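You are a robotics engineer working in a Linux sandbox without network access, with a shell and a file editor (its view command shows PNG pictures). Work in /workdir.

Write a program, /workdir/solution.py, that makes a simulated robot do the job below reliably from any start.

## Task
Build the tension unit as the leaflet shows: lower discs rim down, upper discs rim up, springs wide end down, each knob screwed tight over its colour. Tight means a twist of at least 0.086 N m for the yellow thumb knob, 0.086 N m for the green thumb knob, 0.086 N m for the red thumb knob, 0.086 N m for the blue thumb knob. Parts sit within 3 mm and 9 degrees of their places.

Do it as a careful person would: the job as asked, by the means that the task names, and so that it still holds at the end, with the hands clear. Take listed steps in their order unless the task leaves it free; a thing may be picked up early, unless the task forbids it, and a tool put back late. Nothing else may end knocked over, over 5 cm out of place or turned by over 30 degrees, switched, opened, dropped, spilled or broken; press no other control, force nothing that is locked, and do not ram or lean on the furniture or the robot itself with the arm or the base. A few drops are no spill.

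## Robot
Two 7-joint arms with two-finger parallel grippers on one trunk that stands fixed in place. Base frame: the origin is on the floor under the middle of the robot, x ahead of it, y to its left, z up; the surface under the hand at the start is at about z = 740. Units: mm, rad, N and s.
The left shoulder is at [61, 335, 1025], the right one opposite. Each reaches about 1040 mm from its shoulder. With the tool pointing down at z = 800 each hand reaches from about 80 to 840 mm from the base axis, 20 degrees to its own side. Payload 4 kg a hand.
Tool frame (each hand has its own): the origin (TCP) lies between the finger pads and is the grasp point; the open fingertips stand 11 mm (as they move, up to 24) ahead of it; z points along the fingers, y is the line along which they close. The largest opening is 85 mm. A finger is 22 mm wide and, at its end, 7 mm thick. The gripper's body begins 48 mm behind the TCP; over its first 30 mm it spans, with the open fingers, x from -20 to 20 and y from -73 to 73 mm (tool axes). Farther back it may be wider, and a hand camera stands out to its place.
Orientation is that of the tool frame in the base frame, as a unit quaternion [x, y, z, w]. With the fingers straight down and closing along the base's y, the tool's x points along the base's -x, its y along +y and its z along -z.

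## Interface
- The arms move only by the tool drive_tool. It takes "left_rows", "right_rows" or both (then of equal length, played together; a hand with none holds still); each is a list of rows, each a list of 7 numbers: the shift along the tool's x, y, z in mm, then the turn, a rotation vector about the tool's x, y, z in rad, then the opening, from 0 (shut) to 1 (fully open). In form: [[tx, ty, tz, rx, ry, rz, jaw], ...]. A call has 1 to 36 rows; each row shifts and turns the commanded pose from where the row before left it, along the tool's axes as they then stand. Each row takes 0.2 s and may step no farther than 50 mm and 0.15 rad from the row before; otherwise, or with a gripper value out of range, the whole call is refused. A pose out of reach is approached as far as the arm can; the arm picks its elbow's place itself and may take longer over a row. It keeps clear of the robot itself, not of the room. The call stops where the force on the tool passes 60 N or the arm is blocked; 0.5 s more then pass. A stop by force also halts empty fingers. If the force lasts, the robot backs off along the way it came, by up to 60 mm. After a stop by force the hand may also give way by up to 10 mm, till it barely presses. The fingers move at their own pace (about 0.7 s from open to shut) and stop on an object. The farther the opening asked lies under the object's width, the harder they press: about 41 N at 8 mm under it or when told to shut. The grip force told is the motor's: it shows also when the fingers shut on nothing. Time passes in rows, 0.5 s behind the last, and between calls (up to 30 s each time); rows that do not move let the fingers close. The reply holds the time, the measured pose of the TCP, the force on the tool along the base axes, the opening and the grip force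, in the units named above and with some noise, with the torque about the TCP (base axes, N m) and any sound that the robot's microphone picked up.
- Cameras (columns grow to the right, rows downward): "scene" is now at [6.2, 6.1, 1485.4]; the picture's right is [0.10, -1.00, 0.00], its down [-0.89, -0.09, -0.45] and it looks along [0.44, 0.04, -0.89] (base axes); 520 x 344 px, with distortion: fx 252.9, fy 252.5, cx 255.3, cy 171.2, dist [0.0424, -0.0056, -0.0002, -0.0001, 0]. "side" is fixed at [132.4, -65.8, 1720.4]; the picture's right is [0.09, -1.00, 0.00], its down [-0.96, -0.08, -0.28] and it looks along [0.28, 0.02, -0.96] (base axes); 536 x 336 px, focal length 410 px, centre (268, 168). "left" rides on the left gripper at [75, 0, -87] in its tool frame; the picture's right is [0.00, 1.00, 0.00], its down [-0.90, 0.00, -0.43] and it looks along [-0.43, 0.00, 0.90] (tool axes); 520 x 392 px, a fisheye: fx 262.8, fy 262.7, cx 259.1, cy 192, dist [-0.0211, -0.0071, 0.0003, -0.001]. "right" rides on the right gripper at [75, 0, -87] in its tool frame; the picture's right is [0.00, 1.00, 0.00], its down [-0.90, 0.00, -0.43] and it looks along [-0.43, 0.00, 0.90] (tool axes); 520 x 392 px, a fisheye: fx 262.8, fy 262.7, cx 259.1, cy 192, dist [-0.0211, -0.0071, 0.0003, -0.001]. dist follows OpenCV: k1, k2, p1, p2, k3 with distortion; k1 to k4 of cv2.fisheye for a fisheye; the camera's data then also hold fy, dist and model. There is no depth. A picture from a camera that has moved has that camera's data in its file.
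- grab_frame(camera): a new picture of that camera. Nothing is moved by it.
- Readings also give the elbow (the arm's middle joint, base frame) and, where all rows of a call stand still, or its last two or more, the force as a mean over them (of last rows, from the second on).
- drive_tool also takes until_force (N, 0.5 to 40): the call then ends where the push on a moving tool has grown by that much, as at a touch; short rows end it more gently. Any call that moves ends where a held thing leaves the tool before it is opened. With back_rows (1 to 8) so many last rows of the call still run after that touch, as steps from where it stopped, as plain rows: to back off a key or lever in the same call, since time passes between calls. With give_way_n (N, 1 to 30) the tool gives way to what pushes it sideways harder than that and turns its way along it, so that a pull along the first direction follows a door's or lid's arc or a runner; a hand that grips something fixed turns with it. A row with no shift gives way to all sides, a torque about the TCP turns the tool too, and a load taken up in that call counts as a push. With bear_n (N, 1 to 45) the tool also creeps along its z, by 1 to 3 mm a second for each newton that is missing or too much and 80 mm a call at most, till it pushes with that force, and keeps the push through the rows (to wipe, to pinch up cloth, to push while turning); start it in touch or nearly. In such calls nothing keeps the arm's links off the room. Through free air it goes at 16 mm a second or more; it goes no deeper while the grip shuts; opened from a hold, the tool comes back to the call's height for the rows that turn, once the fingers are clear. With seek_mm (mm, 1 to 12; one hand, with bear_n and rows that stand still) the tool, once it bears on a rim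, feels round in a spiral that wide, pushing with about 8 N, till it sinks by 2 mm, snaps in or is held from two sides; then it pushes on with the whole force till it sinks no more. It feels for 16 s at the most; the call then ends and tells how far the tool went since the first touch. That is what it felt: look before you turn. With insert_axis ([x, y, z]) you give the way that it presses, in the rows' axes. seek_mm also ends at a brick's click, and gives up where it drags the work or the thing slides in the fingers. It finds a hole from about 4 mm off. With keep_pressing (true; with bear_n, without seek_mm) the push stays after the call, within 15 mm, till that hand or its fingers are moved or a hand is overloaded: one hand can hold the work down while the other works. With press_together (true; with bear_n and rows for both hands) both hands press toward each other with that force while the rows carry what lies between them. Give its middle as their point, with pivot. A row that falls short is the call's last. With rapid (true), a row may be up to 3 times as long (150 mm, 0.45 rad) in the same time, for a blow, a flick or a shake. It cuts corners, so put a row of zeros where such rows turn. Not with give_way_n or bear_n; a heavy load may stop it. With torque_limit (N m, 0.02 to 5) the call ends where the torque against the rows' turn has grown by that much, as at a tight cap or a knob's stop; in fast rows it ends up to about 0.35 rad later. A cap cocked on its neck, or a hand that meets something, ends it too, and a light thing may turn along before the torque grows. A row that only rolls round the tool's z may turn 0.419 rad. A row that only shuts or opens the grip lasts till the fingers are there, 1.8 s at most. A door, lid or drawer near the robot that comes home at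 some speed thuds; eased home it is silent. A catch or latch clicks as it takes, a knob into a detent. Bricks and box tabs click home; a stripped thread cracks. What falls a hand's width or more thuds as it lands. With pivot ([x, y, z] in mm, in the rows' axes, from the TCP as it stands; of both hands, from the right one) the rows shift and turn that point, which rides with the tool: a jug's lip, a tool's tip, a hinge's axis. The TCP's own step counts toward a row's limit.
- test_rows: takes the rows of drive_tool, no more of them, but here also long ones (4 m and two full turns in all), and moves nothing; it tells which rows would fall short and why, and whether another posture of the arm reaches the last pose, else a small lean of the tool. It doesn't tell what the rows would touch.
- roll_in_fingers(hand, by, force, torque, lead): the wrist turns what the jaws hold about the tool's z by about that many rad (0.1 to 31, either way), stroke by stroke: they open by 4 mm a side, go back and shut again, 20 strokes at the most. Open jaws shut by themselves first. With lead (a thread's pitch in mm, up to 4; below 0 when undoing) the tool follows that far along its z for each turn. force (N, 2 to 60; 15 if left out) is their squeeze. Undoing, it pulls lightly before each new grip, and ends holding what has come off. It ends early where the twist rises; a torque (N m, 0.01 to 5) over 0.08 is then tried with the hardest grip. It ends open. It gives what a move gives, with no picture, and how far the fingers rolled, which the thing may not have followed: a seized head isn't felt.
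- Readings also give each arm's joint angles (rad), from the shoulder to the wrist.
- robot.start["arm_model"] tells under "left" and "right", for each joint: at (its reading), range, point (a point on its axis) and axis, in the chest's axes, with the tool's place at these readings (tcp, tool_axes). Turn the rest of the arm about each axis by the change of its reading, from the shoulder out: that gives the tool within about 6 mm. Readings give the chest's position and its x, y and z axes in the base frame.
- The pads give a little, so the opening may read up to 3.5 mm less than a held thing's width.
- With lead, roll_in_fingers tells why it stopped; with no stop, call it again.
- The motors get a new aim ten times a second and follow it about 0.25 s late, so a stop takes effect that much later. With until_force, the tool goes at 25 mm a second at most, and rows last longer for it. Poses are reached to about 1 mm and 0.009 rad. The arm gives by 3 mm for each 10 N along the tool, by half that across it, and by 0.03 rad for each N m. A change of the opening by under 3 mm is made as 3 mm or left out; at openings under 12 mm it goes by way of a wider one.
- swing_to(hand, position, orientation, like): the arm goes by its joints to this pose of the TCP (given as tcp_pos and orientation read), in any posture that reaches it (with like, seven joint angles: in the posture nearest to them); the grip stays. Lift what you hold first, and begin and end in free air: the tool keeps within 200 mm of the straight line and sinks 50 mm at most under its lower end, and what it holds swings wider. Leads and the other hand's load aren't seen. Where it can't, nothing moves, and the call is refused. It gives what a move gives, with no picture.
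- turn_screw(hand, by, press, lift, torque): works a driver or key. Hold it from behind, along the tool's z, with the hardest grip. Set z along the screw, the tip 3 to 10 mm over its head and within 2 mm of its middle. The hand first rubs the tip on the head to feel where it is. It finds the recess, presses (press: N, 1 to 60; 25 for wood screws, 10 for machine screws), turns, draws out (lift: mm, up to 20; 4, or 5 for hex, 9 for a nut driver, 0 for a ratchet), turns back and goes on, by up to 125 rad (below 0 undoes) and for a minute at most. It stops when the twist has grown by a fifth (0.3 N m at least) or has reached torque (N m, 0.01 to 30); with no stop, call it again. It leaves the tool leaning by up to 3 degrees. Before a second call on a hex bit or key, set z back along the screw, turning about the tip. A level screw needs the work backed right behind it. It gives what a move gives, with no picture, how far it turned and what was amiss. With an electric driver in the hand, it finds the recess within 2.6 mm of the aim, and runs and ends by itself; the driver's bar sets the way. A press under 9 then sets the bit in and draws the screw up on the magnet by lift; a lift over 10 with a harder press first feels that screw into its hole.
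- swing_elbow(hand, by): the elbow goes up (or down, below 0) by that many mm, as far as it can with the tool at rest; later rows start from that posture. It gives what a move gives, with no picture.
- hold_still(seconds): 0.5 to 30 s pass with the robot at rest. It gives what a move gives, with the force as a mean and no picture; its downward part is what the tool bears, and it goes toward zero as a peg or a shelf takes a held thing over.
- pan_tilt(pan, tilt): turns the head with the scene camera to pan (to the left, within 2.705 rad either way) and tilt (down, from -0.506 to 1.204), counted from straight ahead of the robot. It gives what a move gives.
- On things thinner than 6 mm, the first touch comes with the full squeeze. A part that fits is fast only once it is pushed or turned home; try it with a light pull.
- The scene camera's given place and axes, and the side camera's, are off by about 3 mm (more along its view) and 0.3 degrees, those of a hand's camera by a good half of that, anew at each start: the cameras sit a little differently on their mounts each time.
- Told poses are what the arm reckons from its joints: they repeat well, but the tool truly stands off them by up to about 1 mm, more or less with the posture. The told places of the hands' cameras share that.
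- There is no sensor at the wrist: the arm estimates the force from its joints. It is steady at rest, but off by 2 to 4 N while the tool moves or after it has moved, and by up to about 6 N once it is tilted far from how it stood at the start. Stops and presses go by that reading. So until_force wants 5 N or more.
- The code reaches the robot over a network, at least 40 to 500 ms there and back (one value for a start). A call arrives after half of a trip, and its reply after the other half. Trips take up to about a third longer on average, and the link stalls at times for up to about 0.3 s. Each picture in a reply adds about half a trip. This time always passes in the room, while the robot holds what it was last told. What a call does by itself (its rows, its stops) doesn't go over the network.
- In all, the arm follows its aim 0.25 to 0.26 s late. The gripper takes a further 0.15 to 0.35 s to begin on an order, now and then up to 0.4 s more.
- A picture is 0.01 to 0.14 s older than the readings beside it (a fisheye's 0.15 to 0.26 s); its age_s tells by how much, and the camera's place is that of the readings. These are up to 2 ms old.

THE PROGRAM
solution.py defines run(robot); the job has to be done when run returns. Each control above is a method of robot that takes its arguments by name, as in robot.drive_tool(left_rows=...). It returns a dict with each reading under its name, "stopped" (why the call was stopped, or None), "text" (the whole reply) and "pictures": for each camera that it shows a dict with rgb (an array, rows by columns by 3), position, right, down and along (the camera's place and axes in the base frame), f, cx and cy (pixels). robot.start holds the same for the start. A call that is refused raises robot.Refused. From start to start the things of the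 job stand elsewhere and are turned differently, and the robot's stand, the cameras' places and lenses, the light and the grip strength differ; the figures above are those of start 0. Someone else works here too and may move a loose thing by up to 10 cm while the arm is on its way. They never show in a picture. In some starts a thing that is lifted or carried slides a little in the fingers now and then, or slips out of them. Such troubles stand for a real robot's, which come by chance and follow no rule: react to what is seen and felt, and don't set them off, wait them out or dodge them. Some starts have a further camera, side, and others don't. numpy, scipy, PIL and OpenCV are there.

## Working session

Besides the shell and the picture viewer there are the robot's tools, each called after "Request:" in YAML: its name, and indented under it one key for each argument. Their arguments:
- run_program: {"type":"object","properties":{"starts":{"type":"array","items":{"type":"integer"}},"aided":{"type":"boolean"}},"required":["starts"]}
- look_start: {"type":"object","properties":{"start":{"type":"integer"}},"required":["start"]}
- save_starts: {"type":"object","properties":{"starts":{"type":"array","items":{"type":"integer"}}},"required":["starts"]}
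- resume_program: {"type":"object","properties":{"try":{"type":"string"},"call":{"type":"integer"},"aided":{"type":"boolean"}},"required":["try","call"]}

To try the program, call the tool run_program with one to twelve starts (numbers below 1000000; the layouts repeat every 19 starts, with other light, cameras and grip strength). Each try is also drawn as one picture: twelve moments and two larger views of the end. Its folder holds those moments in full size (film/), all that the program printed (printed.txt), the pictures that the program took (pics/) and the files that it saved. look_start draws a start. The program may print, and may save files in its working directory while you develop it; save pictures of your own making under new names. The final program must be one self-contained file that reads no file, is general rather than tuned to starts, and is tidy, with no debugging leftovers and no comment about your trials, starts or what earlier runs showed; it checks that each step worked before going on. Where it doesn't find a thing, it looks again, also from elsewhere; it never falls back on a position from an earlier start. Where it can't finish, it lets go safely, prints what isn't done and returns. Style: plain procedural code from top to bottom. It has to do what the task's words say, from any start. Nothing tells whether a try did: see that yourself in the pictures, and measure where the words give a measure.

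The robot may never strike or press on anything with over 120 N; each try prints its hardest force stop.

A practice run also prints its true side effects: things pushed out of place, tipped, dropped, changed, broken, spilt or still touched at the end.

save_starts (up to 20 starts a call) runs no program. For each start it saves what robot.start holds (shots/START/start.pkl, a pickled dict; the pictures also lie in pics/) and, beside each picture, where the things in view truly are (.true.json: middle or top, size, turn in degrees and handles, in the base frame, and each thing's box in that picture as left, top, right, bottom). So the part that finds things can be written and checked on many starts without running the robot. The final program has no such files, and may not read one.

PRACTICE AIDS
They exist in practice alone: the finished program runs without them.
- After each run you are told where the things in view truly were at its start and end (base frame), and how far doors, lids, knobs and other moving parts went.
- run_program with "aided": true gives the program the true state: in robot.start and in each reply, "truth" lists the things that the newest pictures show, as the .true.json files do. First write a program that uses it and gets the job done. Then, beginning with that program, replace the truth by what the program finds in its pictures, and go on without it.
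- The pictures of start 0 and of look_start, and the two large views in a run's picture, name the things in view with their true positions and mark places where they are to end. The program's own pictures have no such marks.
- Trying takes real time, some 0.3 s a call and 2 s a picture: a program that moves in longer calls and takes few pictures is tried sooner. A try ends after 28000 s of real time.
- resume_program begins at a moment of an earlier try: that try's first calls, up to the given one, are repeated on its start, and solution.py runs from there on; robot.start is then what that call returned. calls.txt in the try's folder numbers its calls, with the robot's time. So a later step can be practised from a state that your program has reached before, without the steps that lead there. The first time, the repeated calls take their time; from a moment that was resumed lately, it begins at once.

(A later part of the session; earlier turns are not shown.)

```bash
                        min(apart(part, other) for other in trayed) > (0 if len(trayed) >= (8 if kind == 'disc' else 4) else 150)]
    job.parts = [part for part in job.parts if not any(part is other for other in job.foreign)]
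    for part in job.parts: print('PART', part.kind, part.place, '%.2f' % part.score, part.on_tray)
    for part in job.foreign: print('FOREIGN', part.kind, part.place, '%.2f' % part.score)


def search(job, hand, kind):
    """Looks over one hand's half of the table anew for a kind of part."""
    change_to(job, hand)
    arm = job.arms[hand]
    views = [classify(make_view(picture, arm.mount), arm.cast, FULL_OPENING)
             for picture in photograph(job, hand, WIDE_STATIONS[hand])]
    note(job, list_parts(job, views, [kind]))


def note(job, found):
    job.parts += [part for part in found
                  if not any(known.kind == part.kind and apart(known, part) < 15 for known in job.parts)]


def forget(job, part):
    job.parts = [known for known in job.parts if known is not part]


E
python - <<'E'
p='/workdir/src/a_head.py'
s=open(p).read()
s=s.replace("\n\nclass Failed","""
# Where the hands take pictures: (ahead of the base, toward their own side, height, roll, pitch).
CLOSE_STATIONS = [(-5, -15, 115, 2.2, 0), (0, 45, 150, 1., 0), (-15, 0, 115, .2, .35)]
WIDE_STATIONS = {'left': [(0, 40, 240, .2, 0), (-20, 200, 240, .2, 0), (-110, 280, 240, .2, 0), (-110, 60, 240, .2, 0)],
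                 'right': [(-100, 60, 240, .2, 0), (5, 240, 240, .2, 0), (-90, 220, 240, .2, 0)]}


class Failed""").replace("}\n\n\n#","}\n\n#")
open(p,'w').write(s)
E
cat > src/i_plan.py <<'E'
# ---------------------------------------------------------------- choosing how to take and bring a part

def obstacles(job, part=None, post=None):
    """Heights of what is in the way, bare and with a margin, leaving out a part or a post."""
    small, tall = job.relief.copy(), job.tall.copy()
    if part is not None:
        offsets = job.grid[..., :2] - part.place[:2]
        if part.kind == 'bar':
            along = heading(part.yaw)[:2]
            offsets = offsets - np.clip(offsets @ along, -BAR_LENGTH / 2, BAR_LENGTH / 2)[..., None] * along
        small[(np.linalg.norm(offsets, axis=-1) < SHAPES[part.kind].width / 2 + 7) & (small > TRAY)] = 0
    if post is not None:
        tall[np.linalg.norm(job.grid[..., :2] - post[:2], axis=-1) < 14] = PLATE
    heights = np.maximum(small, tall).astype(np.float32)
    return np.array([heights, cv2.dilate(heights, np.uint8(ring_kernel(0, 9, CELL) > 0))])


def crowding(job, heights, pose, width):
    """How deep the gripper would reach into obstacles and, counting less, into their margins."""
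    points = pose[:3] + gripper_points(width) @ tool_axes(pose).T
    cells = np.clip(np.round((points[:, :2] - job.grid[0, 0, :2]) / CELL), 0, np.array(heights.shape[1:]) - 1)
    depths = job.table + heights[(slice(None), *cells.astype(int).T)] - points[:, 2]
    return np.clip(depths, 0, 25).sum(1) @ [1, .15]


def usable_poses(job, hand, point, yaw, pitch):
    """The pose with that yaw, as a list that is empty where the arm cannot take it."""
    roll = (SIDE[hand] * (yaw - azimuth(hand, point))) % (2 * np.pi)
    pose = make_pose(point, wrist_yaw(hand, point, roll), pitch)
    return [pose] if .1 < roll < 5.6 and 250 < stretch(hand, pose) <= REACH else []


def all_yaws(hand, point):
    return wrist_yaw(hand, point, np.arange(.12, 5.6, .13))


def seat_of(job, hand, step):
    """Where the middle of a step's part is let go, as this arm finds it."""
    base = job.arms[hand].base
    place = base[:3] + PINS_BEHIND * heading(base[3]) if step.kind == 'bar' else post_places(base)[step.post]
    return place + (step.height - PLATE) * UP


def delivery(job, hand, heights, step, offset, pitch):
    """The best (cost, pose) that brings a part, held at an offset in the tool, to its seat with that pitch."""
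    seat = seat_of(job, hand, step)
    if abs(pitch) > step.most_pitch:
        return np.inf, None
    yaws = job.arms[hand].base[3] + np.array([-.5, .5]) * np.pi if step.kind == 'bar' else all_yaws(hand, seat)
    options = [(np.inf, None)]
    for yaw in yaws:
        for pose in usable_poses(job, hand, seat, yaw, pitch):
            pose = shifted(pose, -tool_axes(pose) @ offset)
            if stretch(hand, shifted(pose, step.drop * UP)) <= REACH + 6:
                cost = crowding(job, heights, pose, SHAPES[step.kind].width + 9) * (step.kind != 'bar')
                options.append((cost + 1.5 * abs(pose[3] - azimuth(hand, seat)), pose))
    return min(options, key=lambda option: option[0])


def grasps(job, hand, part, up):
    """All ways to take a part whose vector up should be upright: (pose, the pitch that makes it so)."""
    tilt, toward = np.arccos(np.clip(up[2], -1, 1)), np.arctan2(up[1], up[0])
    if 0 < tilt < np.pi:
        sides = [(toward, -tilt), (toward + np.pi, tilt)]
    elif part.kind == 'bar':
        sides = [(part.yaw, 0), (part.yaw + np.pi, 0)]
    else:
        sides = [(yaw, -tilt) for yaw in all_yaws(hand, part.place)]
    pitches = np.arange(-1.2, .61, .05) if tilt else np.outer([0, .04, .08, .14, .2, .3, .4], [1, -1]).ravel()[1:]
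    floor = job.table + TRAY * (part.on_tray and abs(up[2]) == 1) + 1
    for yaw, aligned in sides:
        for pitch in pitches:
            for pose in usable_poses(job, hand, part.place, yaw, pitch):
                axes = tool_axes(pose)
                pose = shifted(pose, (SHAPES[part.kind].depth - TIP) * axes[:, 2])
                yield shifted(pose, max(floor - lowest(pose), 0) * UP), pitch - aligned


def plan_grasps(job, hand, part, step):
    """Ways to take a part, best first. Where none brings it to its seat, it is to be set down on the way."""
    near_part, near_seat = obstacles(job, part=part), obstacles(job, post=seat_of(job, hand, step))
    up = UP if part.axis is None else part.axis * step.sense
    plans, deliveries = [], {}
    for pose, pitch in grasps(job, hand, part, up):
        offset = (part.place - pose[:3]) @ tool_axes(pose)
        if round(pitch, 3) not in deliveries:
            deliveries[round(pitch, 3)] = delivery(job, hand, near_seat, step, offset, pitch)
        cost, goal = deliveries[round(pitch, 3)]
        if goal is None:
            cost = 60 + 100 * abs(pitch - np.clip(pitch, *SET_DOWN_PITCH))
        cost += crowding(job, near_part, pose, SHAPES[part.kind].jaw) + 1.5 * abs(pose[3] - azimuth(hand, pose))
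        cost += sum(20 * angle + 10 * angle ** 2 for angle in (np.linalg.norm(pose[4:]), min(abs(pitch), 1)))
        plans.append(SimpleNamespace(cost=cost, pose=pose, pitch=pitch, offset=offset, direct=goal is not None))
    return sorted(plans, key=lambda plan: plan.cost)


def choose_hand(job, part, step):
    """The hand that does best with a part as far as it is known, and its plan."""
    options = [(plans[0].cost + 4 * (hand != job.hand) + .02 * stretch(hand, plans[0].pose), hand, plans[0])
               for hand in HANDS for plans in [plan_grasps(job, hand, part, step)] if plans]
    print('   hands', [(round(float(c), 1), h, p.direct) for c, h, p in options])
    return min(options, key=lambda option: option[0])[1:] if options else (None, None)


def free_place(job, hand, part, step):
    """A bare spot on the table that this hand reaches, and from which a hand can go on with the part."""
    room = cv2.distanceTransform(np.uint8(obstacles(job)[0] == 0), cv2.DIST_L2, 3) * CELL
    if part.kind == 'bar':
        room = cv2.erode(room, np.ones((1, int(BAR_LENGTH / CELL) - 30)))
    seat = seat_of(job, hand, step)
    other = min(HANDS, key=lambda name: np.linalg.norm(seat - SHOULDER[name]))
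    cost = np.linalg.norm(job.grid - (job.base[:3] - [110, 0, 0]), axis=-1) / 10 - np.minimum(room, 55)
    for name in (hand, other):
        cost += np.maximum(np.linalg.norm(job.grid[..., :2] - SHOULDER[name][:2], axis=-1) - 660, 0)
    return job.grid[np.unravel_index(cost.argmin(), cost.shape)]


E
cat > src/j_act.py <<'E'
# ---------------------------------------------------------------- handling parts

def inspect(job, hand, part, plan):
    """Looks at a part from two places and measures it; returns whether it is there as expected."""
    shape = SHAPES[part.kind]
    hover = over(job, plan.pose)
    heights = obstacles(job)
    forward, sideways = heading(hover[3]), heading(hover[3] + np.pi / 2)
    asides = [shifted(hover, by) for by in (65 * forward, 60 * sideways, -60 * sideways)]
    costs = [crowding(job, heights, shifted(pose, -30 * UP), shape.jaw) + max(stretch(hand, pose) - REACH, 0)
             + max(pose[0] - job.base[0] - 20, 0) / 5 + 3 * index for index, pose in enumerate(asides)]
    views = []
    for pose in (asides[np.argmin(costs)], hover):
        travel(job, hand, pose, jaw=shape.jaw, rest=1)
        views.append(look(job, hand))
        found = spot(job, views[-1:], part.kind, part.place[:2] - 140, part.place[:2] + 140)
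        nearest = min(found, key=lambda other: apart(part, other), default=None)
        print('   near', None if nearest is None else (nearest.place - part.place, round(float(nearest.score), 2)))
        if nearest is None or apart(part, nearest) > 15:
            forget(job, part)
            note(job, found)
            return False
    part.place, part.on_tray = nearest.place, nearest.on_tray
    map_floor(job, views, part.place, 120)
    if part.kind == 'bar':
        part.yaw = nearest.yaw
    if (measure_bar if part.kind == 'bar' else measure_round)(views, part, job.table):
        return True
    forget(job, part)
    return False


def holds(job, hand, kind):
    return job.arms[hand].jaw == 0 and abs(opening(job, hand) - SHAPES[kind].width + 1) < 4.5


def lower_gently(job, hand, goal, force):
    """Lowers the hand until it is at the goal or touches something; returns how far it stays above."""
    for _ in range(3):
        before = job.arms[hand].pose[2]
        if move(job, hand, goal, step=5, until_force=force) or before - job.arms[hand].pose[2] < 2.5:
            break
    return measured(job, hand)[0][2] - goal[2]


def pick_up(job, hand, part, plan):
    """Takes a part; returns whether the fingers hold it."""
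    near = shifted(plan.pose, max(job.table + 32 - lowest(plan.pose), part.place[2] + 16 - lowest(plan.pose)) * UP)
    if not move(job, hand, *way_to(job, hand, plan.pose), near, jaw=SHAPES[part.kind].jaw):
        return False
    if not move(job, hand, plan.pose, step=5, until_force=12):
        short = job.arms[hand].pose[2] - plan.pose[2]
        if short > 3:
            return False
        move(job, hand, shifted(plan.pose, (short + 1) * UP))
    plan.offset = (part.place - job.arms[hand].pose[:3]) @ tool_axes(plan.pose)
    set_jaw(job, hand, 0)
    return holds(job, hand, part.kind)


def let_go(job, hand, kind):
    set_jaw(job, hand, SHAPES[kind].width + 8)


def set_down(job, hand, part, step, plan):
    """Stands a held part on a bare spot, as nearly the right way up as the hand can turn it."""
    place = free_place(job, hand, part, step)
    pitch = np.clip(plan.pitch, *SET_DOWN_PITCH)
    heights, options = obstacles(job), []
    shape = SHAPES[part.kind]
    rest = abs(np.cos(plan.pitch - pitch)) * shape.height / 2 + abs(np.sin(plan.pitch - pitch)) * shape.width / 2
    for yaw in ([-np.pi / 2, np.pi / 2] if part.kind == 'bar' else all_yaws(hand, place)):
        for pose in usable_poses(job, hand, place + rest * UP, yaw, pitch):
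            pose = shifted(pose, -tool_axes(pose) @ plan.offset)
            pose = shifted(pose, max(job.table + 1 - lowest(pose), 0) * UP)
            options.append((crowding(job, heights, pose, shape.jaw) + abs(pose[3] - azimuth(hand, place)), pose))
    goal = min(options, key=lambda option: option[0])[1]
    move(job, hand, *way_to(job, hand, goal), shifted(goal, 35 * UP))
    if holds(job, hand, part.kind):
        lower_gently(job, hand, goal, 8)
    let_go(job, hand, part.kind)
    part.place, part.axis, part.yaw, part.on_tray = place + rest * UP, None, np.pi / 2, False


def feel_for_hole(job, hand):
    """Lets the robot feel round until the held part sinks onto the post, then sets the tool straight again."""
    pose = job.arms[hand].pose
    drive(job, hand, [[0] * 6] * 2, bear_n=8, seek_mm=5, insert_axis=list(-tool_axes(pose)[2]))
    adopt_measured(job, hand)
    move(job, hand, np.r_[job.arms[hand].pose[:3], pose[3:]])


def thread_on(job, hand, step, goal):
    """Lowers a held bar, disc or spring over its pins or post; returns whether it went down."""
    if lower_gently(job, hand, goal, 8) < step.drop - 14:
        return True
    if step.kind == 'bar':
        for along in (2, -2, 4, -4, 6, -6):
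            aim = shifted(goal, along * heading(goal[3]))
            move(job, hand, shifted(job.arms[hand].pose, 4 * UP), at_height(aim, job.arms[hand].pose[2] + 4))
            if not holds(job, hand, 'bar'):
                return False
            if lower_gently(job, hand, aim, 8) < step.drop - 14:
                return True
        return False
    feel_for_hole(job, hand)
    return job.arms[hand].pose[2] - goal[2] < step.drop - 14


def roll_to(job, hand, joint, lead=0., **options):
    """Rolls the wrist to that angle, following a thread's lead; returns the angle turned and why it stopped."""
    start = last_joint(job, hand)
    count = int(abs(joint - start) / .41) + 1
    angle = (joint - start) / count
    stopped = drive(job, hand, [[0, 0, lead * angle / (2 * np.pi), 0, 0, angle]] * count, **options)
    adopt_measured(job, hand)
    return last_joint(job, hand) - start, stopped


def start_thread(job, hand, goal):
    """Turns a held knob onto its post; returns whether a light pull shows that the thread has caught."""
    for attempt in range(3):
        roll_to(job, hand, -LAST_JOINT)
        lower_gently(job, hand, np.r_[goal[:2], goal[2] - 8, job.arms[hand].pose[3:]], 8)
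        if attempt:
            feel_for_hole(job, hand)
        drive(job, hand, [[0, 0, 1.5, 0, 0, 0]])
        roll_to(job, hand, LAST_JOINT, THREAD_PITCH, torque_limit=.3)
        seated = job.arms[hand].pose
        move(job, hand, shifted(seated, 6 * UP), step=3, until_force=12)
        if not holds(job, hand, 'knob'):
            return False
        if measured(job, hand)[0][2] - seated[2] < 2.5:
            move(job, hand, seated)
            return True
    return False


def screw_tight(job, hand, post):
    """Turns a started knob stroke by stroke until it resists."""
    turned = 0
    for _ in range(12):
        let_go(job, hand, 'knob')
        roll_to(job, hand, -LAST_JOINT)
        set_jaw(job, hand, 0)
        angle, stopped = roll_to(job, hand, LAST_JOINT, THREAD_PITCH, torque_limit=.18)
        turned += angle
        print('   turned', turned, job.reading[hand + '_ft_torque'])
        if stopped:
            angle, stopped = roll_to(job, hand, min(last_joint(job, hand) + .4, LAST_JOINT + .1), torque_limit=.1)
            turned += angle
            if stopped:
                return True
    return False


def bring_home(job, hand, step, plan):
    """Carries a held part to its seat and fits it; returns whether that worked."""
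    heights = obstacles(job, post=seat_of(job, hand, step))
    goal = delivery(job, hand, heights, step, plan.offset, plan.pitch)[1]
    if goal is None:
        return False
    if not move(job, hand, *way_to(job, hand, goal), shifted(goal, step.drop * UP)) or not holds(job, hand, step.kind):
        return False
    job.hook(job, hand, 'over')
    if step.kind in KNOBS:
        fitted = start_thread(job, hand, goal) and screw_tight(job, hand, step.post)
    else:
        fitted = thread_on(job, hand, step, goal)
    fitted = fitted and holds(job, hand, step.kind)
    if fitted:
        let_go(job, hand, step.kind)
    return fitted


E
cat > src/k_main.py <<'E'
# ---------------------------------------------------------------- the job

def make_steps(colours):
    """The leaflet's steps. A part is let go with its middle at height, after a slow way down of drop."""
    def step(name, kind, post, height, drop, most_pitch, sense=1):
        return SimpleNamespace(name=name, kind=kind, post=post, height=height, drop=drop, most_pitch=most_pitch, sense=sense)

    steps = [step('eyelet bar', 'bar', None, 33.5, 22, .45)]
    steps += [step(f'lower disc at {colour}', 'disc', post, 38, 37, .45) for post, colour in enumerate(colours)]
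    steps += [step(f'upper disc at {colour}', 'disc', post, 46, 29, .45, -1) for post, colour in enumerate(colours)]
    steps += [step(f'spring at {colour}', 'spring', post, 54, 28, .8) for post, colour in enumerate(colours)]
    return steps + [step(f'{colour} knob', colour, post, 72, 10, .05) for post, colour in enumerate(colours)]


def next_part(job, step):
    """The known part that suits a step best; where there is none, the table is searched again."""
    def suits(part):
        return part.axis is None or part.kind != 'disc' or part.axis[2] * step.sense > 0

    for hand in (job.hand, 'left' if job.hand == 'right' else 'right'):
        if not any(part.kind == step.kind for part in job.parts):
            search(job, hand, step.kind)
    alike = [part for part in job.parts if part.kind == step.kind]
    if not alike:
        raise Failed('the part is not found')
    return min(alike, key=lambda part: (not suits(part), abs(part.place[1] - job.base[1])))


def do_step(job, step):
    for _ in range(16):
        part = next_part(job, step)
        hand, plan = choose_hand(job, part, step)
        if hand is None:
            forget(job, part)
            continue
        change_to(job, hand)
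        if not inspect(job, hand, part, plan) or (part.kind == 'disc' and next_part(job, step) is not part):
            continue
        plans = plan_grasps(job, hand, part, step)
        if not plans:
            continue
        plan = plans[0]
        print('   plan', plan)
        if pick_up(job, hand, part, plan):
            job.hook(job, hand, 'picked')
            if bring_home(job, hand, step, plan):
                forget(job, part)
                return
            if holds(job, hand, part.kind):
                set_down(job, hand, part, step, plan)
            else:
                print('LOST', job.arms[hand].pose)
                job.hook(job, hand, 'lost')
                part.place, part.axis = np.r_[job.arms[hand].pose[:2], job.table + 10], None
        else:
            print('MISSED')
            set_jaw(job, hand, SHAPES[part.kind].jaw)
    raise Failed('it did not work in many attempts')


def run(robot):
    job = SimpleNamespace(robot=robot, reading=robot.start, table=NOMINAL_TABLE, hand=None, arms={}, parts=[], foreign=[])
    job.hook = getattr(robot, 'hook')
    for hand in HANDS:
        job.arms[hand] = SimpleNamespace(jaw=FULL_OPENING)
        adopt_measured(job, hand)
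    try:
        survey(job)
        for step in make_steps(job.colours):
            print('STEP', step.name)
            do_step(job, step)
        print('ALL DONE')
    except Failed as trouble:
        print('Not done:', trouble)
    for hand in HANDS:
        park(job, hand)
E
python - <<'E'
p='/workdir/src/a_head.py'
s=open(p).read()
s=s.replace("BAR_LENGTH, BAR_HOLE = 190., 52.\n","BAR_LENGTH, BAR_HOLE = 190., 52.\nTHREAD_PITCH = 1.\n").replace("FULL_OPENING = 85.\n","FULL_OPENING = 85.\nSET_DOWN_PITCH = -1.1, .6\n")
open(p,'w').write(s)
p='/workdir/src/c_move.py'
s=open(p).read()
s=s.replace('''    """Makes a hand the working one: the other one leaves, and this one comes before the base."""
''','''    """Makes a hand the working one."""
    job.hand = hand
''')
open(p,'w').write(s)
p='/workdir/dev/harness.py'
s=open(p).read()
s=s.replace("    def __getattr__(s, name):","""    def hook(s, job, hand, tag):
        if tag in ('over', 'lost'): print('   hook', tag); s.grab_frame(camera=hand)
        if tag == 'lost': s.grab_frame(camera='scene')
    def __getattr__(s, name):""")
s=s.replace("    _run(_Spy(robot))\n","""    try: _run(_Spy(robot))
    except Exception:
        import traceback; print('CRASH', traceback.format_exc())
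""")
open(p,'w').write(s)
E
cat > mk.sh <<'E'
#!/bin/bash
cd /workdir; cat src/*.py dev/harness.py "$@" > solution.py; python -m pyflakes solution.py 2>/dev/null; python -c "import ast;ast.parse(open('solution.py').read())"; wc -l solution.py
E
chmod +x mk.sh; ./mk.sh
cd dev && cat > t22.py <<'E'
from lib import *
from types import SimpleNamespace as NS
g=src(); globals().update({k:v for k,v in g.items() if not k.startswith('__')})
D=pickle.load(open('/workdir/dev/d014.pkl','rb'))
ims=[]
for s in D:
    L,b=D[s]
    cast={h:colour_cast([v for e,v in L if e['hand']==h and e['tag']=='survey'],b[h]) for h in b}
    for e,v in L: classify(v,cast[e['hand']],e['jaw'])
    job=NS(table=740,hand='left',arms={h:NS(base=b[h]) for h in b},parts=[],foreign=[],robot=None)
    g['find_base']=lambda job:b['left']
    g['calibrate']=lambda job,h:[v for i,(e,v) in enumerate([x for x in L if x[0]['hand']==h]) if e['tag']=='survey' or i in(0,2,4)]
    t=time.time(); survey(job); print(s,time.time()-t,job.colours,job.table)
    H=obstacles(job)[0]; ims.append(cv2.applyColorMap(np.uint8(np.sqrt(H/270)*255),cv2.COLORMAP_TURBO)[::-1,::-1])
    C=[(e,v) for e,v in L if e['tag']=='close' and 'bar' in e['thing']['name']]
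    bar=[p for p in job.parts if p.kind=='bar'][0]; t=time.time()
    for e,v in C: print([(p.place,p.score,np.degrees(p.yaw)) for p in spot(job,[v],'bar',bar.place[:2]-140,bar.place[:2]+140)],time.time()-t)
    print(measure_bar([v for e,v in C],bar,740),bar.place,np.degrees(bar.yaw),C[0][0]['thing']['centre'],C[0][0]['thing']['yaw'])
    for st in make_steps(job.colours):
        t=time.time(); part=next_part(job,st); h,plan=choose_hand(job,part,st); job.hand=h
        goal=delivery(job,h,obstacles(job,post=seat_of(job,h,st)),st,plan.offset,plan.pitch)
        print(st.name,h,'%.1f'%plan.cost,plan.pose,goal,'%.2fs'%(time.time()-t)); forget(job,part)
tile(ims,2)
E
python t22.py 2>&1 | cut -c1-190 | grep -v "^PART disc\|   hands"
```

```text
1099 solution.py
PART bar [409.78 132.79 744.7 ] 0.92 False
PART spring [349.78 -91.21 751.7 ] 0.67 False
PART spring [ 429.78 -103.21  751.7 ] 0.77 True
PART spring [ 481.78 -107.21  751.7 ] 0.78 True
PART spring [ 533.78 -109.21  751.7 ] 0.78 True
PART yellow [ 477.78 -153.21  751.7 ] 0.83 True
PART green [367.78 -31.21 751.7 ] 0.80 False
PART red [ 599.78 -157.21  751.7 ] 0.74 False
PART blue [ 333.78 -241.21  751.7 ] 0.48 False
PART blue [ 361.78 -237.21  751.7 ] 0.50 False
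PART blue [ 425.78 -151.21  751.7 ] 0.81 True
FOREIGN disc [471.78 500.79 758.7 ] 0.81
FOREIGN disc [473.78 442.79 758.7 ] 0.86
FOREIGN spring [475.78 446.79 751.7 ] 0.70
FOREIGN spring [475.78 504.79 751.7 ] 0.70
FOREIGN spring [569.78 454.79 751.7 ] 0.69
FOREIGN spring [569.78 516.79 751.7 ] 0.69
FOREIGN spring [639.78 538.79 751.7 ] 0.43
4 6.325757026672363 ['yellow', 'green', 'red', 'blue'] 739.7026174472418
[(array([407.78, 134.79, 744.7 ]), np.float32(0.742171), np.float64(111.0))] 0.3601958751678467
[(array([409.78, 128.79, 744.7 ]), np.float32(0.7985212), np.float64(111.0))] 0.730158805847168
   holes [(-0.0, array([435.68,  75.78, 749.7 ])), (0.68, array([427.23,  82.45, 749.7 ]))]
   holes [(0.71, array([391.45, 179.84, 749.7 ])), (0.67, array([391.04, 180.22, 749.7 ]))]
   bar [427.23  82.45 749.7  390.99 179.66 750.78] 103.75670384548609
True [409.11 131.05 745.24] 110.44362053072146 [410.0, 131.0, 750.0] -70.0
eyelet bar left 6.7 [409.11 131.05 766.24   1.93   0.     0.  ] (np.float64(3.0557992947294563), array([544.78,  90.85, 794.37,   1.57,   0.  ,   0.  ])) 0.05s
lower disc at yellow left 3.0 [395.78 288.79 776.7   -0.01   0.     0.  ] (np.float64(2.774522198250645), array([515.6 , 168.79, 795.87,  -0.1 ,   0.  ,   0.  ])) 0.49s
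lower disc at green left 5.5 [447.78 292.79 776.7    0.02   0.     0.  ] (np.float64(5.36904439650129), array([515.72, 116.79, 795.87,  -0.06,   0.  ,   0.  ])) 0.42s
lower disc at red left 3.9 [497.78 298.79 776.7    0.04   0.     0.  ] (np.float64(3.7693629310008596), array([515.84,  64.79, 795.87,  -0.15,   0.  ,   0.  ])) 0.37s
lower disc at blue left 2.5 [549.78 304.79 776.7    0.06   0.     0.  ] (np.float64(2.36468146550043), array([515.96,  12.79, 795.87,  -0.1 ,   0.  ,   0.  ])) 0.34s
upper disc at yellow left 4.2 [389.78 342.79 776.7    0.15   0.     0.  ] (np.float64(0.375), array([515.6 , 168.79, 803.87,  -0.1 ,   0.  ,   0.  ])) 0.37s
upper disc at green left 4.7 [443.78 346.79 776.7    1.59   0.     0.  ] (np.float64(0.5700000000000001), array([515.72, 116.79, 803.87,  -0.06,   0.  ,   0.  ])) 0.36s
upper disc at red left 6.1 [495.78 352.79 776.7    1.34   0.     0.  ] (np.float64(0.5700000000000001), array([515.84,  64.79, 803.87,  -0.15,   0.  ,   0.  ])) 0.34s
upper disc at blue left 13.7 [547.78 358.79 776.7    2.64   0.     0.  ] (np.float64(0.765), array([515.96,  12.79, 803.87,  -0.1 ,   0.  ,   0.  ])) 0.31s
spring at yellow left 7.7 [349.17 -90.91 768.69  -0.46   0.04  -0.02] (np.float64(0.29603688667258893), array([514.94, 168.94, 810.86,  -0.23,   0.04,  -0.01])) 0.55s
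spring at green left 0.4 [ 429.78 -103.21  772.7    -0.75    0.      0.  ] (np.float64(0.18), array([515.72, 116.79, 814.87,  -0.32,   0.  ,   0.  ])) 0.56s
spring at red left 0.4 [ 481.78 -107.21  772.7    -0.69    0.      0.  ] (np.float64(0.18), array([515.84,  64.79, 814.87,  -0.41,   0.  ,   0.  ])) 0.56s
spring at blue left 1.1 [ 533.78 -109.21  772.7    -0.11    0.      0.  ] (np.float64(0.18), array([515.96,  12.79, 814.87,  -0.49,   0.  ,   0.  ])) 0.55s
yellow knob left 2.7 [ 477.78 -153.21  772.7     0.82    0.      0.  ] (np.float64(0.18), array([515.6 , 168.79, 832.87,  -0.23,   0.  ,   0.  ])) 0.41s
green knob left 0.4 [367.78 -31.21 769.2   -0.75   0.     0.  ] (np.float64(0.18), array([515.72, 116.79, 829.37,  -0.32,   0.  ,   0.  ])) 0.41s
red knob right 3.2 [ 599.78 -157.21  769.2     0.07    0.      0.  ] (np.float64(1.35), array([517.08,  64.16, 829.03,  -0.18,   0.  ,   0.  ])) 0.32s
blue knob right 4.5 [ 425.78 -151.21  772.7    -1.61    0.      0.  ] (np.float64(1.35), array([517.04,  12.16, 832.53,  -0.25,   0.  ,   0.  ])) 0.41s
PART bar [381.75 235.64 744.77] 0.91 False
PART spring [ 463.75 -130.36  751.77] 0.81 True
PART spring [ 517.75 -136.36  751.77] 0.80 True
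PART spring [ 567.75 -136.36  751.77] 0.78 True
PART spring [ 621.75 -142.36  751.77] 0.81 True
PART yellow [ 565.75 -184.36  751.77] 0.83 True
PART green [457.75 -54.36 751.77] 0.89 False
PART red [ 617.75 -222.36  751.77] 0.80 False
PART blue [ 383.75 -292.36  751.77] 0.48 False
PART blue [ 413.75 -288.36  751.77] 0.47 False
PART blue [ 513.75 -182.36  751.77] 0.81 True
FOREIGN disc [523.75 391.64 758.77] 0.90
FOREIGN disc [523.75 449.64 758.77] 0.89
FOREIGN spring [525.75 395.64 751.77] 0.53
FOREIGN spring [525.75 455.64 751.77] 0.57
FOREIGN spring [617.75 469.64 751.77] 0.73
FOREIGN spring [619.75 403.64 751.77] 0.70
7 6.143786430358887 ['yellow', 'green', 'red', 'blue'] 739.7680315849454
[(array([379.75, 241.64, 744.77]), np.float32(0.91840476), np.float64(96.00000000000001))] 0.3526649475097656
[(array([381.75, 233.64, 744.77]), np.float32(0.77270377), np.float64(96.00000000000001))] 0.7106337547302246
   holes [(0.63, array([386.7 , 186.14, 749.77])), (0.7, array([386.4 , 186.61, 749.77]))]
   holes [(0.63, array([374.28, 289.91, 749.77])), (-0.0, array([373.34, 279.75, 749.77]))]
   bar [386.1  186.54 751.05 374.28 289.91 749.77] 104.05152183500972
True [380.19 238.22 745.41] 96.52065935917857 [381.0, 238.0, 750.0] -83.0
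eyelet bar left 92.9 [380.19 238.22 766.41   1.68   0.     0.  ] (np.float64(3.111173137631856), array([594.75,  39.67, 794.26,   1.57,   0.  ,   0.  ])) 0.04s
lower disc at yellow left 3.2 [599.75 227.64 776.77  -0.07   0.     0.  ] (np.float64(3.050595535161438), array([565.69, 117.64, 795.76,  -0.02,   0.  ,   0.  ])) 0.36s
lower disc at green left 5.9 [549.75 239.64 776.77  -0.07   0.     0.  ] (np.float64(5.726191070322876), array([565.73,  65.64, 795.76,   0.02,   0.  ,   0.  ])) 0.39s
lower disc at red left 5.9 [499.75 251.64 776.77  -0.06   0.     0.  ] (np.float64(5.726191070322876), array([565.77,  13.64, 795.76,  -0.05,   0.  ,   0.  ])) 0.44s
lower disc at blue left 2.6 [449.75 263.64 776.77  -0.06   0.     0.  ] (np.float64(2.4187303567742924), array([565.81, -38.36, 795.76,  -0.12,   0.  ,   0.  ])) 0.49s
upper disc at yellow left 11.9 [615.75 279.64 776.77   0.28   0.     0.  ] (np.float64(0.5700000000000001), array([565.69, 117.64, 803.76,  -0.02,   0.  ,   0.  ])) 0.31s
upper disc at green left 5.9 [563.75 291.64 776.77   0.95   0.     0.  ] (np.float64(0.765), array([565.73,  65.64, 803.76,   0.02,   0.  ,   0.  ])) 0.33s
upper disc at red left 4.7 [511.75 301.64 776.77   1.35   0.     0.  ] (np.float64(0.765), array([565.77,  13.64, 803.76,  -0.05,   0.  ,   0.  ])) 0.36s
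upper disc at blue left 6.1 [461.75 315.64 776.77   1.12   0.     0.  ] (np.float64(0.765), array([565.81, -38.36, 803.76,  -0.12,   0.  ,   0.  ])) 0.38s
spring at yellow left 0.4 [ 463.75 -130.36  772.77   -0.74    0.      0.  ] (np.float64(0.18), array([565.69, 117.64, 814.76,  -0.28,   0.  ,   0.  ])) 0.56s
spring at green left 0.4 [ 517.75 -136.36  772.77   -0.68    0.      0.  ] (np.float64(0.18), array([565.73,  65.64, 814.76,  -0.37,   0.  ,   0.  ])) 0.57s
spring at red left 0.4 [ 567.75 -136.36  772.77   -0.63    0.      0.  ] (np.float64(0.18), array([565.77,  13.64, 814.76,  -0.44,   0.  ,   0.  ])) 0.57s
spring at blue left 4.5 [ 620.39 -142.27  773.57   -0.06    0.08   -0.01] (np.float64(0.18), array([564.63, -37.69, 815.56,  -0.51,   0.07,  -0.04])) 0.46s
yellow knob right 0.4 [ 565.75 -184.36  772.77    0.17    0.      0.  ] (np.float64(0.18), array([567.23, 118.35, 832.78,   0.61,   0.  ,   0.  ])) 0.33s
green knob right 0.4 [457.75 -54.36 769.27   0.49   0.     0.  ] (np.float64(0.18), array([567.24,  66.35, 829.28,   0.55,   0.  ,   0.  ])) 0.44s
red knob right 20.5 [ 617.75 -222.36  769.27    0.08    0.      0.  ] (np.float64(0.18), array([567.25,  14.35, 829.28,   0.48,   0.  ,   0.  ])) 0.28s
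blue knob right 3.1 [ 513.75 -182.36  772.77   -1.62    0.      0.  ] (np.float64(0.18), array([567.26, -37.65, 832.78,   0.41,   0.  ,   0.  ])) 0.41s
PART bar [570.64  63.37 745.38] 0.93 False
PART spring [ 604.64 -100.63  752.38] 0.79 True
PART spring [ 656.64 -104.63  752.38] 0.76 True
PART spring [ 708.64 -104.63  752.38] 0.79 True
PART spring [ 760.64 -108.63  752.38] 0.76 True
PART yellow [636.64  61.37 752.38] 0.93 False
PART green [ 544.64 -134.63  752.38] 0.87 False
PART red [786.64 -48.63 752.38] 0.72 False
PART blue [ 534.64 -242.63  752.38] 0.46 False
PART blue [ 562.64 -240.63  752.38] 0.50 False
PART blue [ 654.64 -150.63  752.38] 0.82 True
FOREIGN disc [674.64 441.37 759.38] 0.89
FOREIGN disc [674.64 499.37 759.38] 0.88
FOREIGN spring [676.64 445.37 752.38] 0.56
FOREIGN spring [676.64 505.37 752.38] 0.65
FOREIGN spring [770.64 451.37 752.38] 0.67
FOREIGN spring [772.64 515.37 752.38] 0.63
8 6.808280944824219 ['yellow', 'green', 'red', 'blue'] 740.3793223146478
[(array([568.64,  69.37, 745.38]), np.float32(0.7753234), np.float64(102.0))] 0.4449796676635742
[(array([570.64,  61.37, 745.38]), np.float32(0.7508901), np.float64(102.0))] 0.8292157649993896
   holes [(-0.0, array([587.3 ,   3.02, 750.38])), (0.7, array([581.38,  14.03, 750.38]))]
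   holes [(0.72, array([560.06, 115.56, 750.38])), (-0.0, array([565.68, 104.74, 750.38]))]
   bar [581.38  14.03 750.38 560.06 115.56 750.38] 103.75030120014476
True [570.72  64.79 745.38] 101.86193814784465 [571.0, 65.0, 750.0] -78.0
eyelet bar left 9.6 [570.38  66.44 766.31   1.78   0.02  -0.08] (np.float64(2.871159139640932), array([745.64,  91.09, 795.43,   1.57,   0.  ,  -0.08])) 0.05s
lower disc at yellow left 2.8 [704.64 269.37 777.38   0.02   0.     0.  ] (np.float64(2.5707520823983883), array([716.52, 167.37, 797.  ,   0.  ,   0.  ,   0.  ])) 0.30s
lower disc at green left 4.9 [656.64 287.37 777.38   0.04   0.     0.  ] (np.float64(4.7665041647967765), array([716.6 , 115.37, 797.  ,  -0.07,   0.  ,   0.  ])) 0.37s
lower disc at red left 3.5 [608.64 305.37 777.38   0.07   0.     0.  ] (np.float64(3.302669443197851), array([716.68,  63.37, 797.  ,  -0.14,   0.  ,   0.  ])) 0.29s
lower disc at blue left 12.1 [725.94 321.2  777.36   0.23   0.04   0.01] (np.float64(2.7776304984828766), array([716.04,  11.43, 796.99,  -0.08,   0.04,  -0.  ])) 0.26s
upper disc at yellow left 2.4 [560.64 325.37 777.38   0.1    0.     0.  ] (np.float64(0.375), array([716.52, 167.37, 805.  ,   0.  ,   0.  ,   0.  ])) 0.33s
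upper disc at green left 5.5 [676.64 339.37 777.38   1.04   0.     0.  ] (np.float64(0.375), array([716.6 , 115.37, 805.  ,  -0.07,   0.  ,   0.  ])) 0.31s
upper disc at red left 5.3 [628.64 357.37 777.38   0.94   0.     0.  ] (np.float64(0.375), array([716.68,  63.37, 805.  ,  -0.14,   0.  ,   0.  ])) 0.29s
upper disc at blue left 7.7 [580.16 372.83 777.36   0.85   0.03   0.03] (np.float64(1.4152150553863976), array([716.05,  11.52, 804.99,  -0.21,   0.04,  -0.01])) 0.26s
spring at yellow left 0.4 [ 604.64 -100.63  773.38   -0.55    0.      0.  ] (np.float64(0.18), array([716.52, 167.37, 816.  ,  -0.13,   0.  ,   0.  ])) 0.46s
spring at green left 3.7 [ 655.46 -103.96  774.18   -0.51    0.07   -0.04] (np.float64(0.18), array([715.27, 115.64, 816.8 ,  -0.2 ,   0.08,  -0.02])) 0.35s
spring at red left 9.2 [ 705.64 -103.09  775.09   -0.47    0.18   -0.09] (np.float64(0.18), array([713.42,  64.27, 817.71,  -0.27,   0.19,  -0.05])) 0.26s
spring at blue right 3.9 [ 759.28 -108.71  774.18    0.06    0.08    0.  ] (np.float64(0.18), array([714.99,  11.03, 815.56,   0.36,   0.07,   0.03])) 0.15s
yellow knob left 1.3 [636.64  61.37 769.88  -0.19   0.     0.  ] (np.float64(0.18), array([716.52, 167.37, 830.5 ,  -0.13,   0.  ,   0.  ])) 0.39s
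green knob left 0.6 [ 544.64 -134.63  769.88   -0.52    0.      0.  ] (np.float64(0.18), array([716.6 , 115.37, 830.5 ,  -0.2 ,   0.  ,   0.  ])) 0.45s
red knob right 71.3 [783.19 -49.06 769.53   0.12   0.2    0.02] (inf, None) 0.08s
blue knob right 62.5 [ 654.64 -150.63  773.38   -1.38    0.      0.  ] (inf, None) 0.32s
PART bar [363.64 126.42 745.04] 0.86 False
PART spring [349.64 -29.58 752.04] 0.77 True
PART spring [401.64 -31.58 752.04] 0.75 True
PART spring [455.64 -37.58 752.04] 0.76 True
PART spring [505.64 -35.58 752.04] 0.77 True
PART yellow [ 451.64 -109.58  752.04] 0.83 False
PART green [279.64  28.42 752.04] 0.79 False
PART red [609.64 -99.58 752.04] 0.68 False
PART blue [ 283.64 -189.58  752.04] 0.52 False
PART blue [ 311.64 -185.58  752.04] 0.48 False
PART blue [399.64 -81.58 752.04] 0.79 True
FOREIGN disc [ 205.64 -251.58  759.04] 0.63
FOREIGN disc [423.64 492.42 759.04] 0.91
FOREIGN disc [423.64 552.42 759.04] 0.89
FOREIGN spring [ 205.64 -273.58  752.04] 0.48
FOREIGN spring [ 205.64 -245.58  752.04] 0.42
FOREIGN spring [ 205.64 -217.58  752.04] 0.41
FOREIGN spring [ 247.64 -145.58  752.04] 0.50
FOREIGN spring [425.64 496.42 752.04] 0.54
FOREIGN spring [425.64 556.42 752.04] 0.52
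FOREIGN spring [521.64 504.42 752.04] 0.42
FOREIGN spring [523.64 568.42 752.04] 0.53
FOREIGN spring [ 729.64 -179.58  752.04] 0.47
11 7.0185487270355225 ['yellow', 'green', 'red', 'blue'] 740.0385926541487
[(array([361.64, 130.42, 745.04]), np.float32(0.7409817), np.float64(117.0))] 0.40067410469055176
[(array([365.64, 120.42, 745.04]), np.float32(0.87799746), np.float64(117.0))] 0.7903447151184082
   holes [(-0.0, array([395.36,  72.43, 750.04])), (0.74, array([387.05,  77.17, 750.04]))]
   holes [(0.76, array([341.28, 170.86, 750.04])), (0.75, array([340.72, 171.41, 750.04]))]
   bar [387.05  77.17 750.04 340.69 170.67 751.53] 104.37130369874063
True [363.87 123.92 745.78] 116.3739490119912 [365.0, 124.0, 750.0] 116.0
eyelet bar left 6.9 [363.87 123.92 766.78   2.03   0.     0.  ] (np.float64(2.981734059811291), array([494.64, 140.39, 795.15,   1.57,   0.  ,   0.  ])) 0.05s
lower disc at yellow left 1.8 [369.64 294.42 777.04  -0.     0.     0.  ] (np.float64(1.6479461883315638), array([465.72, 218.42, 796.65,  -0.16,   0.  ,   0.  ])) 0.80s
lower disc at green left 3.5 [413.64 316.42 777.04   0.07   0.     0.  ] (np.float64(3.3108923766631277), array([465.67, 166.42, 796.65,  -0.14,   0.  ,   0.  ])) 0.46s
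lower disc at red left 5.3 [461.64 340.42 777.04   0.14   0.     0.  ] (np.float64(5.168838564994691), array([465.62, 114.42, 796.65,   0.01,   0.  ,   0.  ])) 0.38s
lower disc at blue left 3.1 [345.64 342.42 777.04   0.15   0.     0.  ] (np.float64(2.966919282497346), array([465.57,  62.42, 796.65,  -0.08,   0.  ,   0.  ])) 0.60s
upper disc at yellow left 0.6 [507.64 362.42 777.04   0.32   0.     0.  ] (np.float64(0.18), array([465.72, 218.42, 804.65,  -0.16,   0.  ,   0.  ])) 0.36s
upper disc at green left 0.6 [393.64 364.42 777.04   0.21   0.     0.  ] (np.float64(0.375), array([465.67, 166.42, 804.65,  -0.14,   0.  ,   0.  ])) 0.38s
upper disc at red left 0.9 [441.64 388.42 777.04   0.26   0.     0.  ] (np.float64(0.765), array([465.62, 114.42, 804.65,   0.01,   0.  ,   0.  ])) 0.34s
upper disc at blue left 4.5 [489.64 410.42 777.04   0.3    0.     0.  ] (np.float64(0.765), array([465.57,  62.42, 804.65,  -0.08,   0.  ,   0.  ])) 0.32s
spring at yellow left 0.4 [349.64 -29.58 773.04  -0.78   0.     0.  ] (np.float64(0.18), array([465.72, 218.42, 815.65,  -0.16,   0.  ,   0.  ])) 0.57s
spring at green left 0.4 [401.64 -31.58 773.04  -0.7    0.     0.  ] (np.float64(0.18), array([465.67, 166.42, 815.65,  -0.27,   0.  ,   0.  ])) 0.61s
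spring at red left 0.8 [505.64 -35.58 773.04  -0.31   0.     0.  ] (np.float64(0.18), array([465.62, 114.42, 815.65,  -0.38,   0.  ,   0.  ])) 0.66s
spring at blue left 0.4 [455.64 -37.58 773.04  -0.63   0.     0.  ] (np.float64(0.18), array([465.57,  62.42, 815.65,  -0.47,   0.  ,   0.  ])) 0.64s
yellow knob left 16.7 [ 451.58 -110.28  769.52    1.48    0.      0.04] (np.float64(0.18), array([465.03, 218.52, 830.13,  -0.16,   0.04,  -0.01])) 0.43s
green knob left 1.0 [279.64  28.42 769.54  -0.44   0.     0.  ] (np.float64(0.18), array([465.67, 166.42, 830.15,  -0.27,   0.  ,   0.  ])) 0.44s
red knob left 1.7 [609.64 -99.58 769.54  -0.42   0.     0.  ] (np.float64(0.18), array([465.62, 114.42, 830.15,  -0.38,   0.  ,   0.  ])) 0.48s
blue knob left 0.4 [399.64 -81.58 773.04  -0.77   0.     0.  ] (np.float64(0.18), array([465.57,  62.42, 833.65,  -0.47,   0.  ,   0.  ])) 0.51s
```

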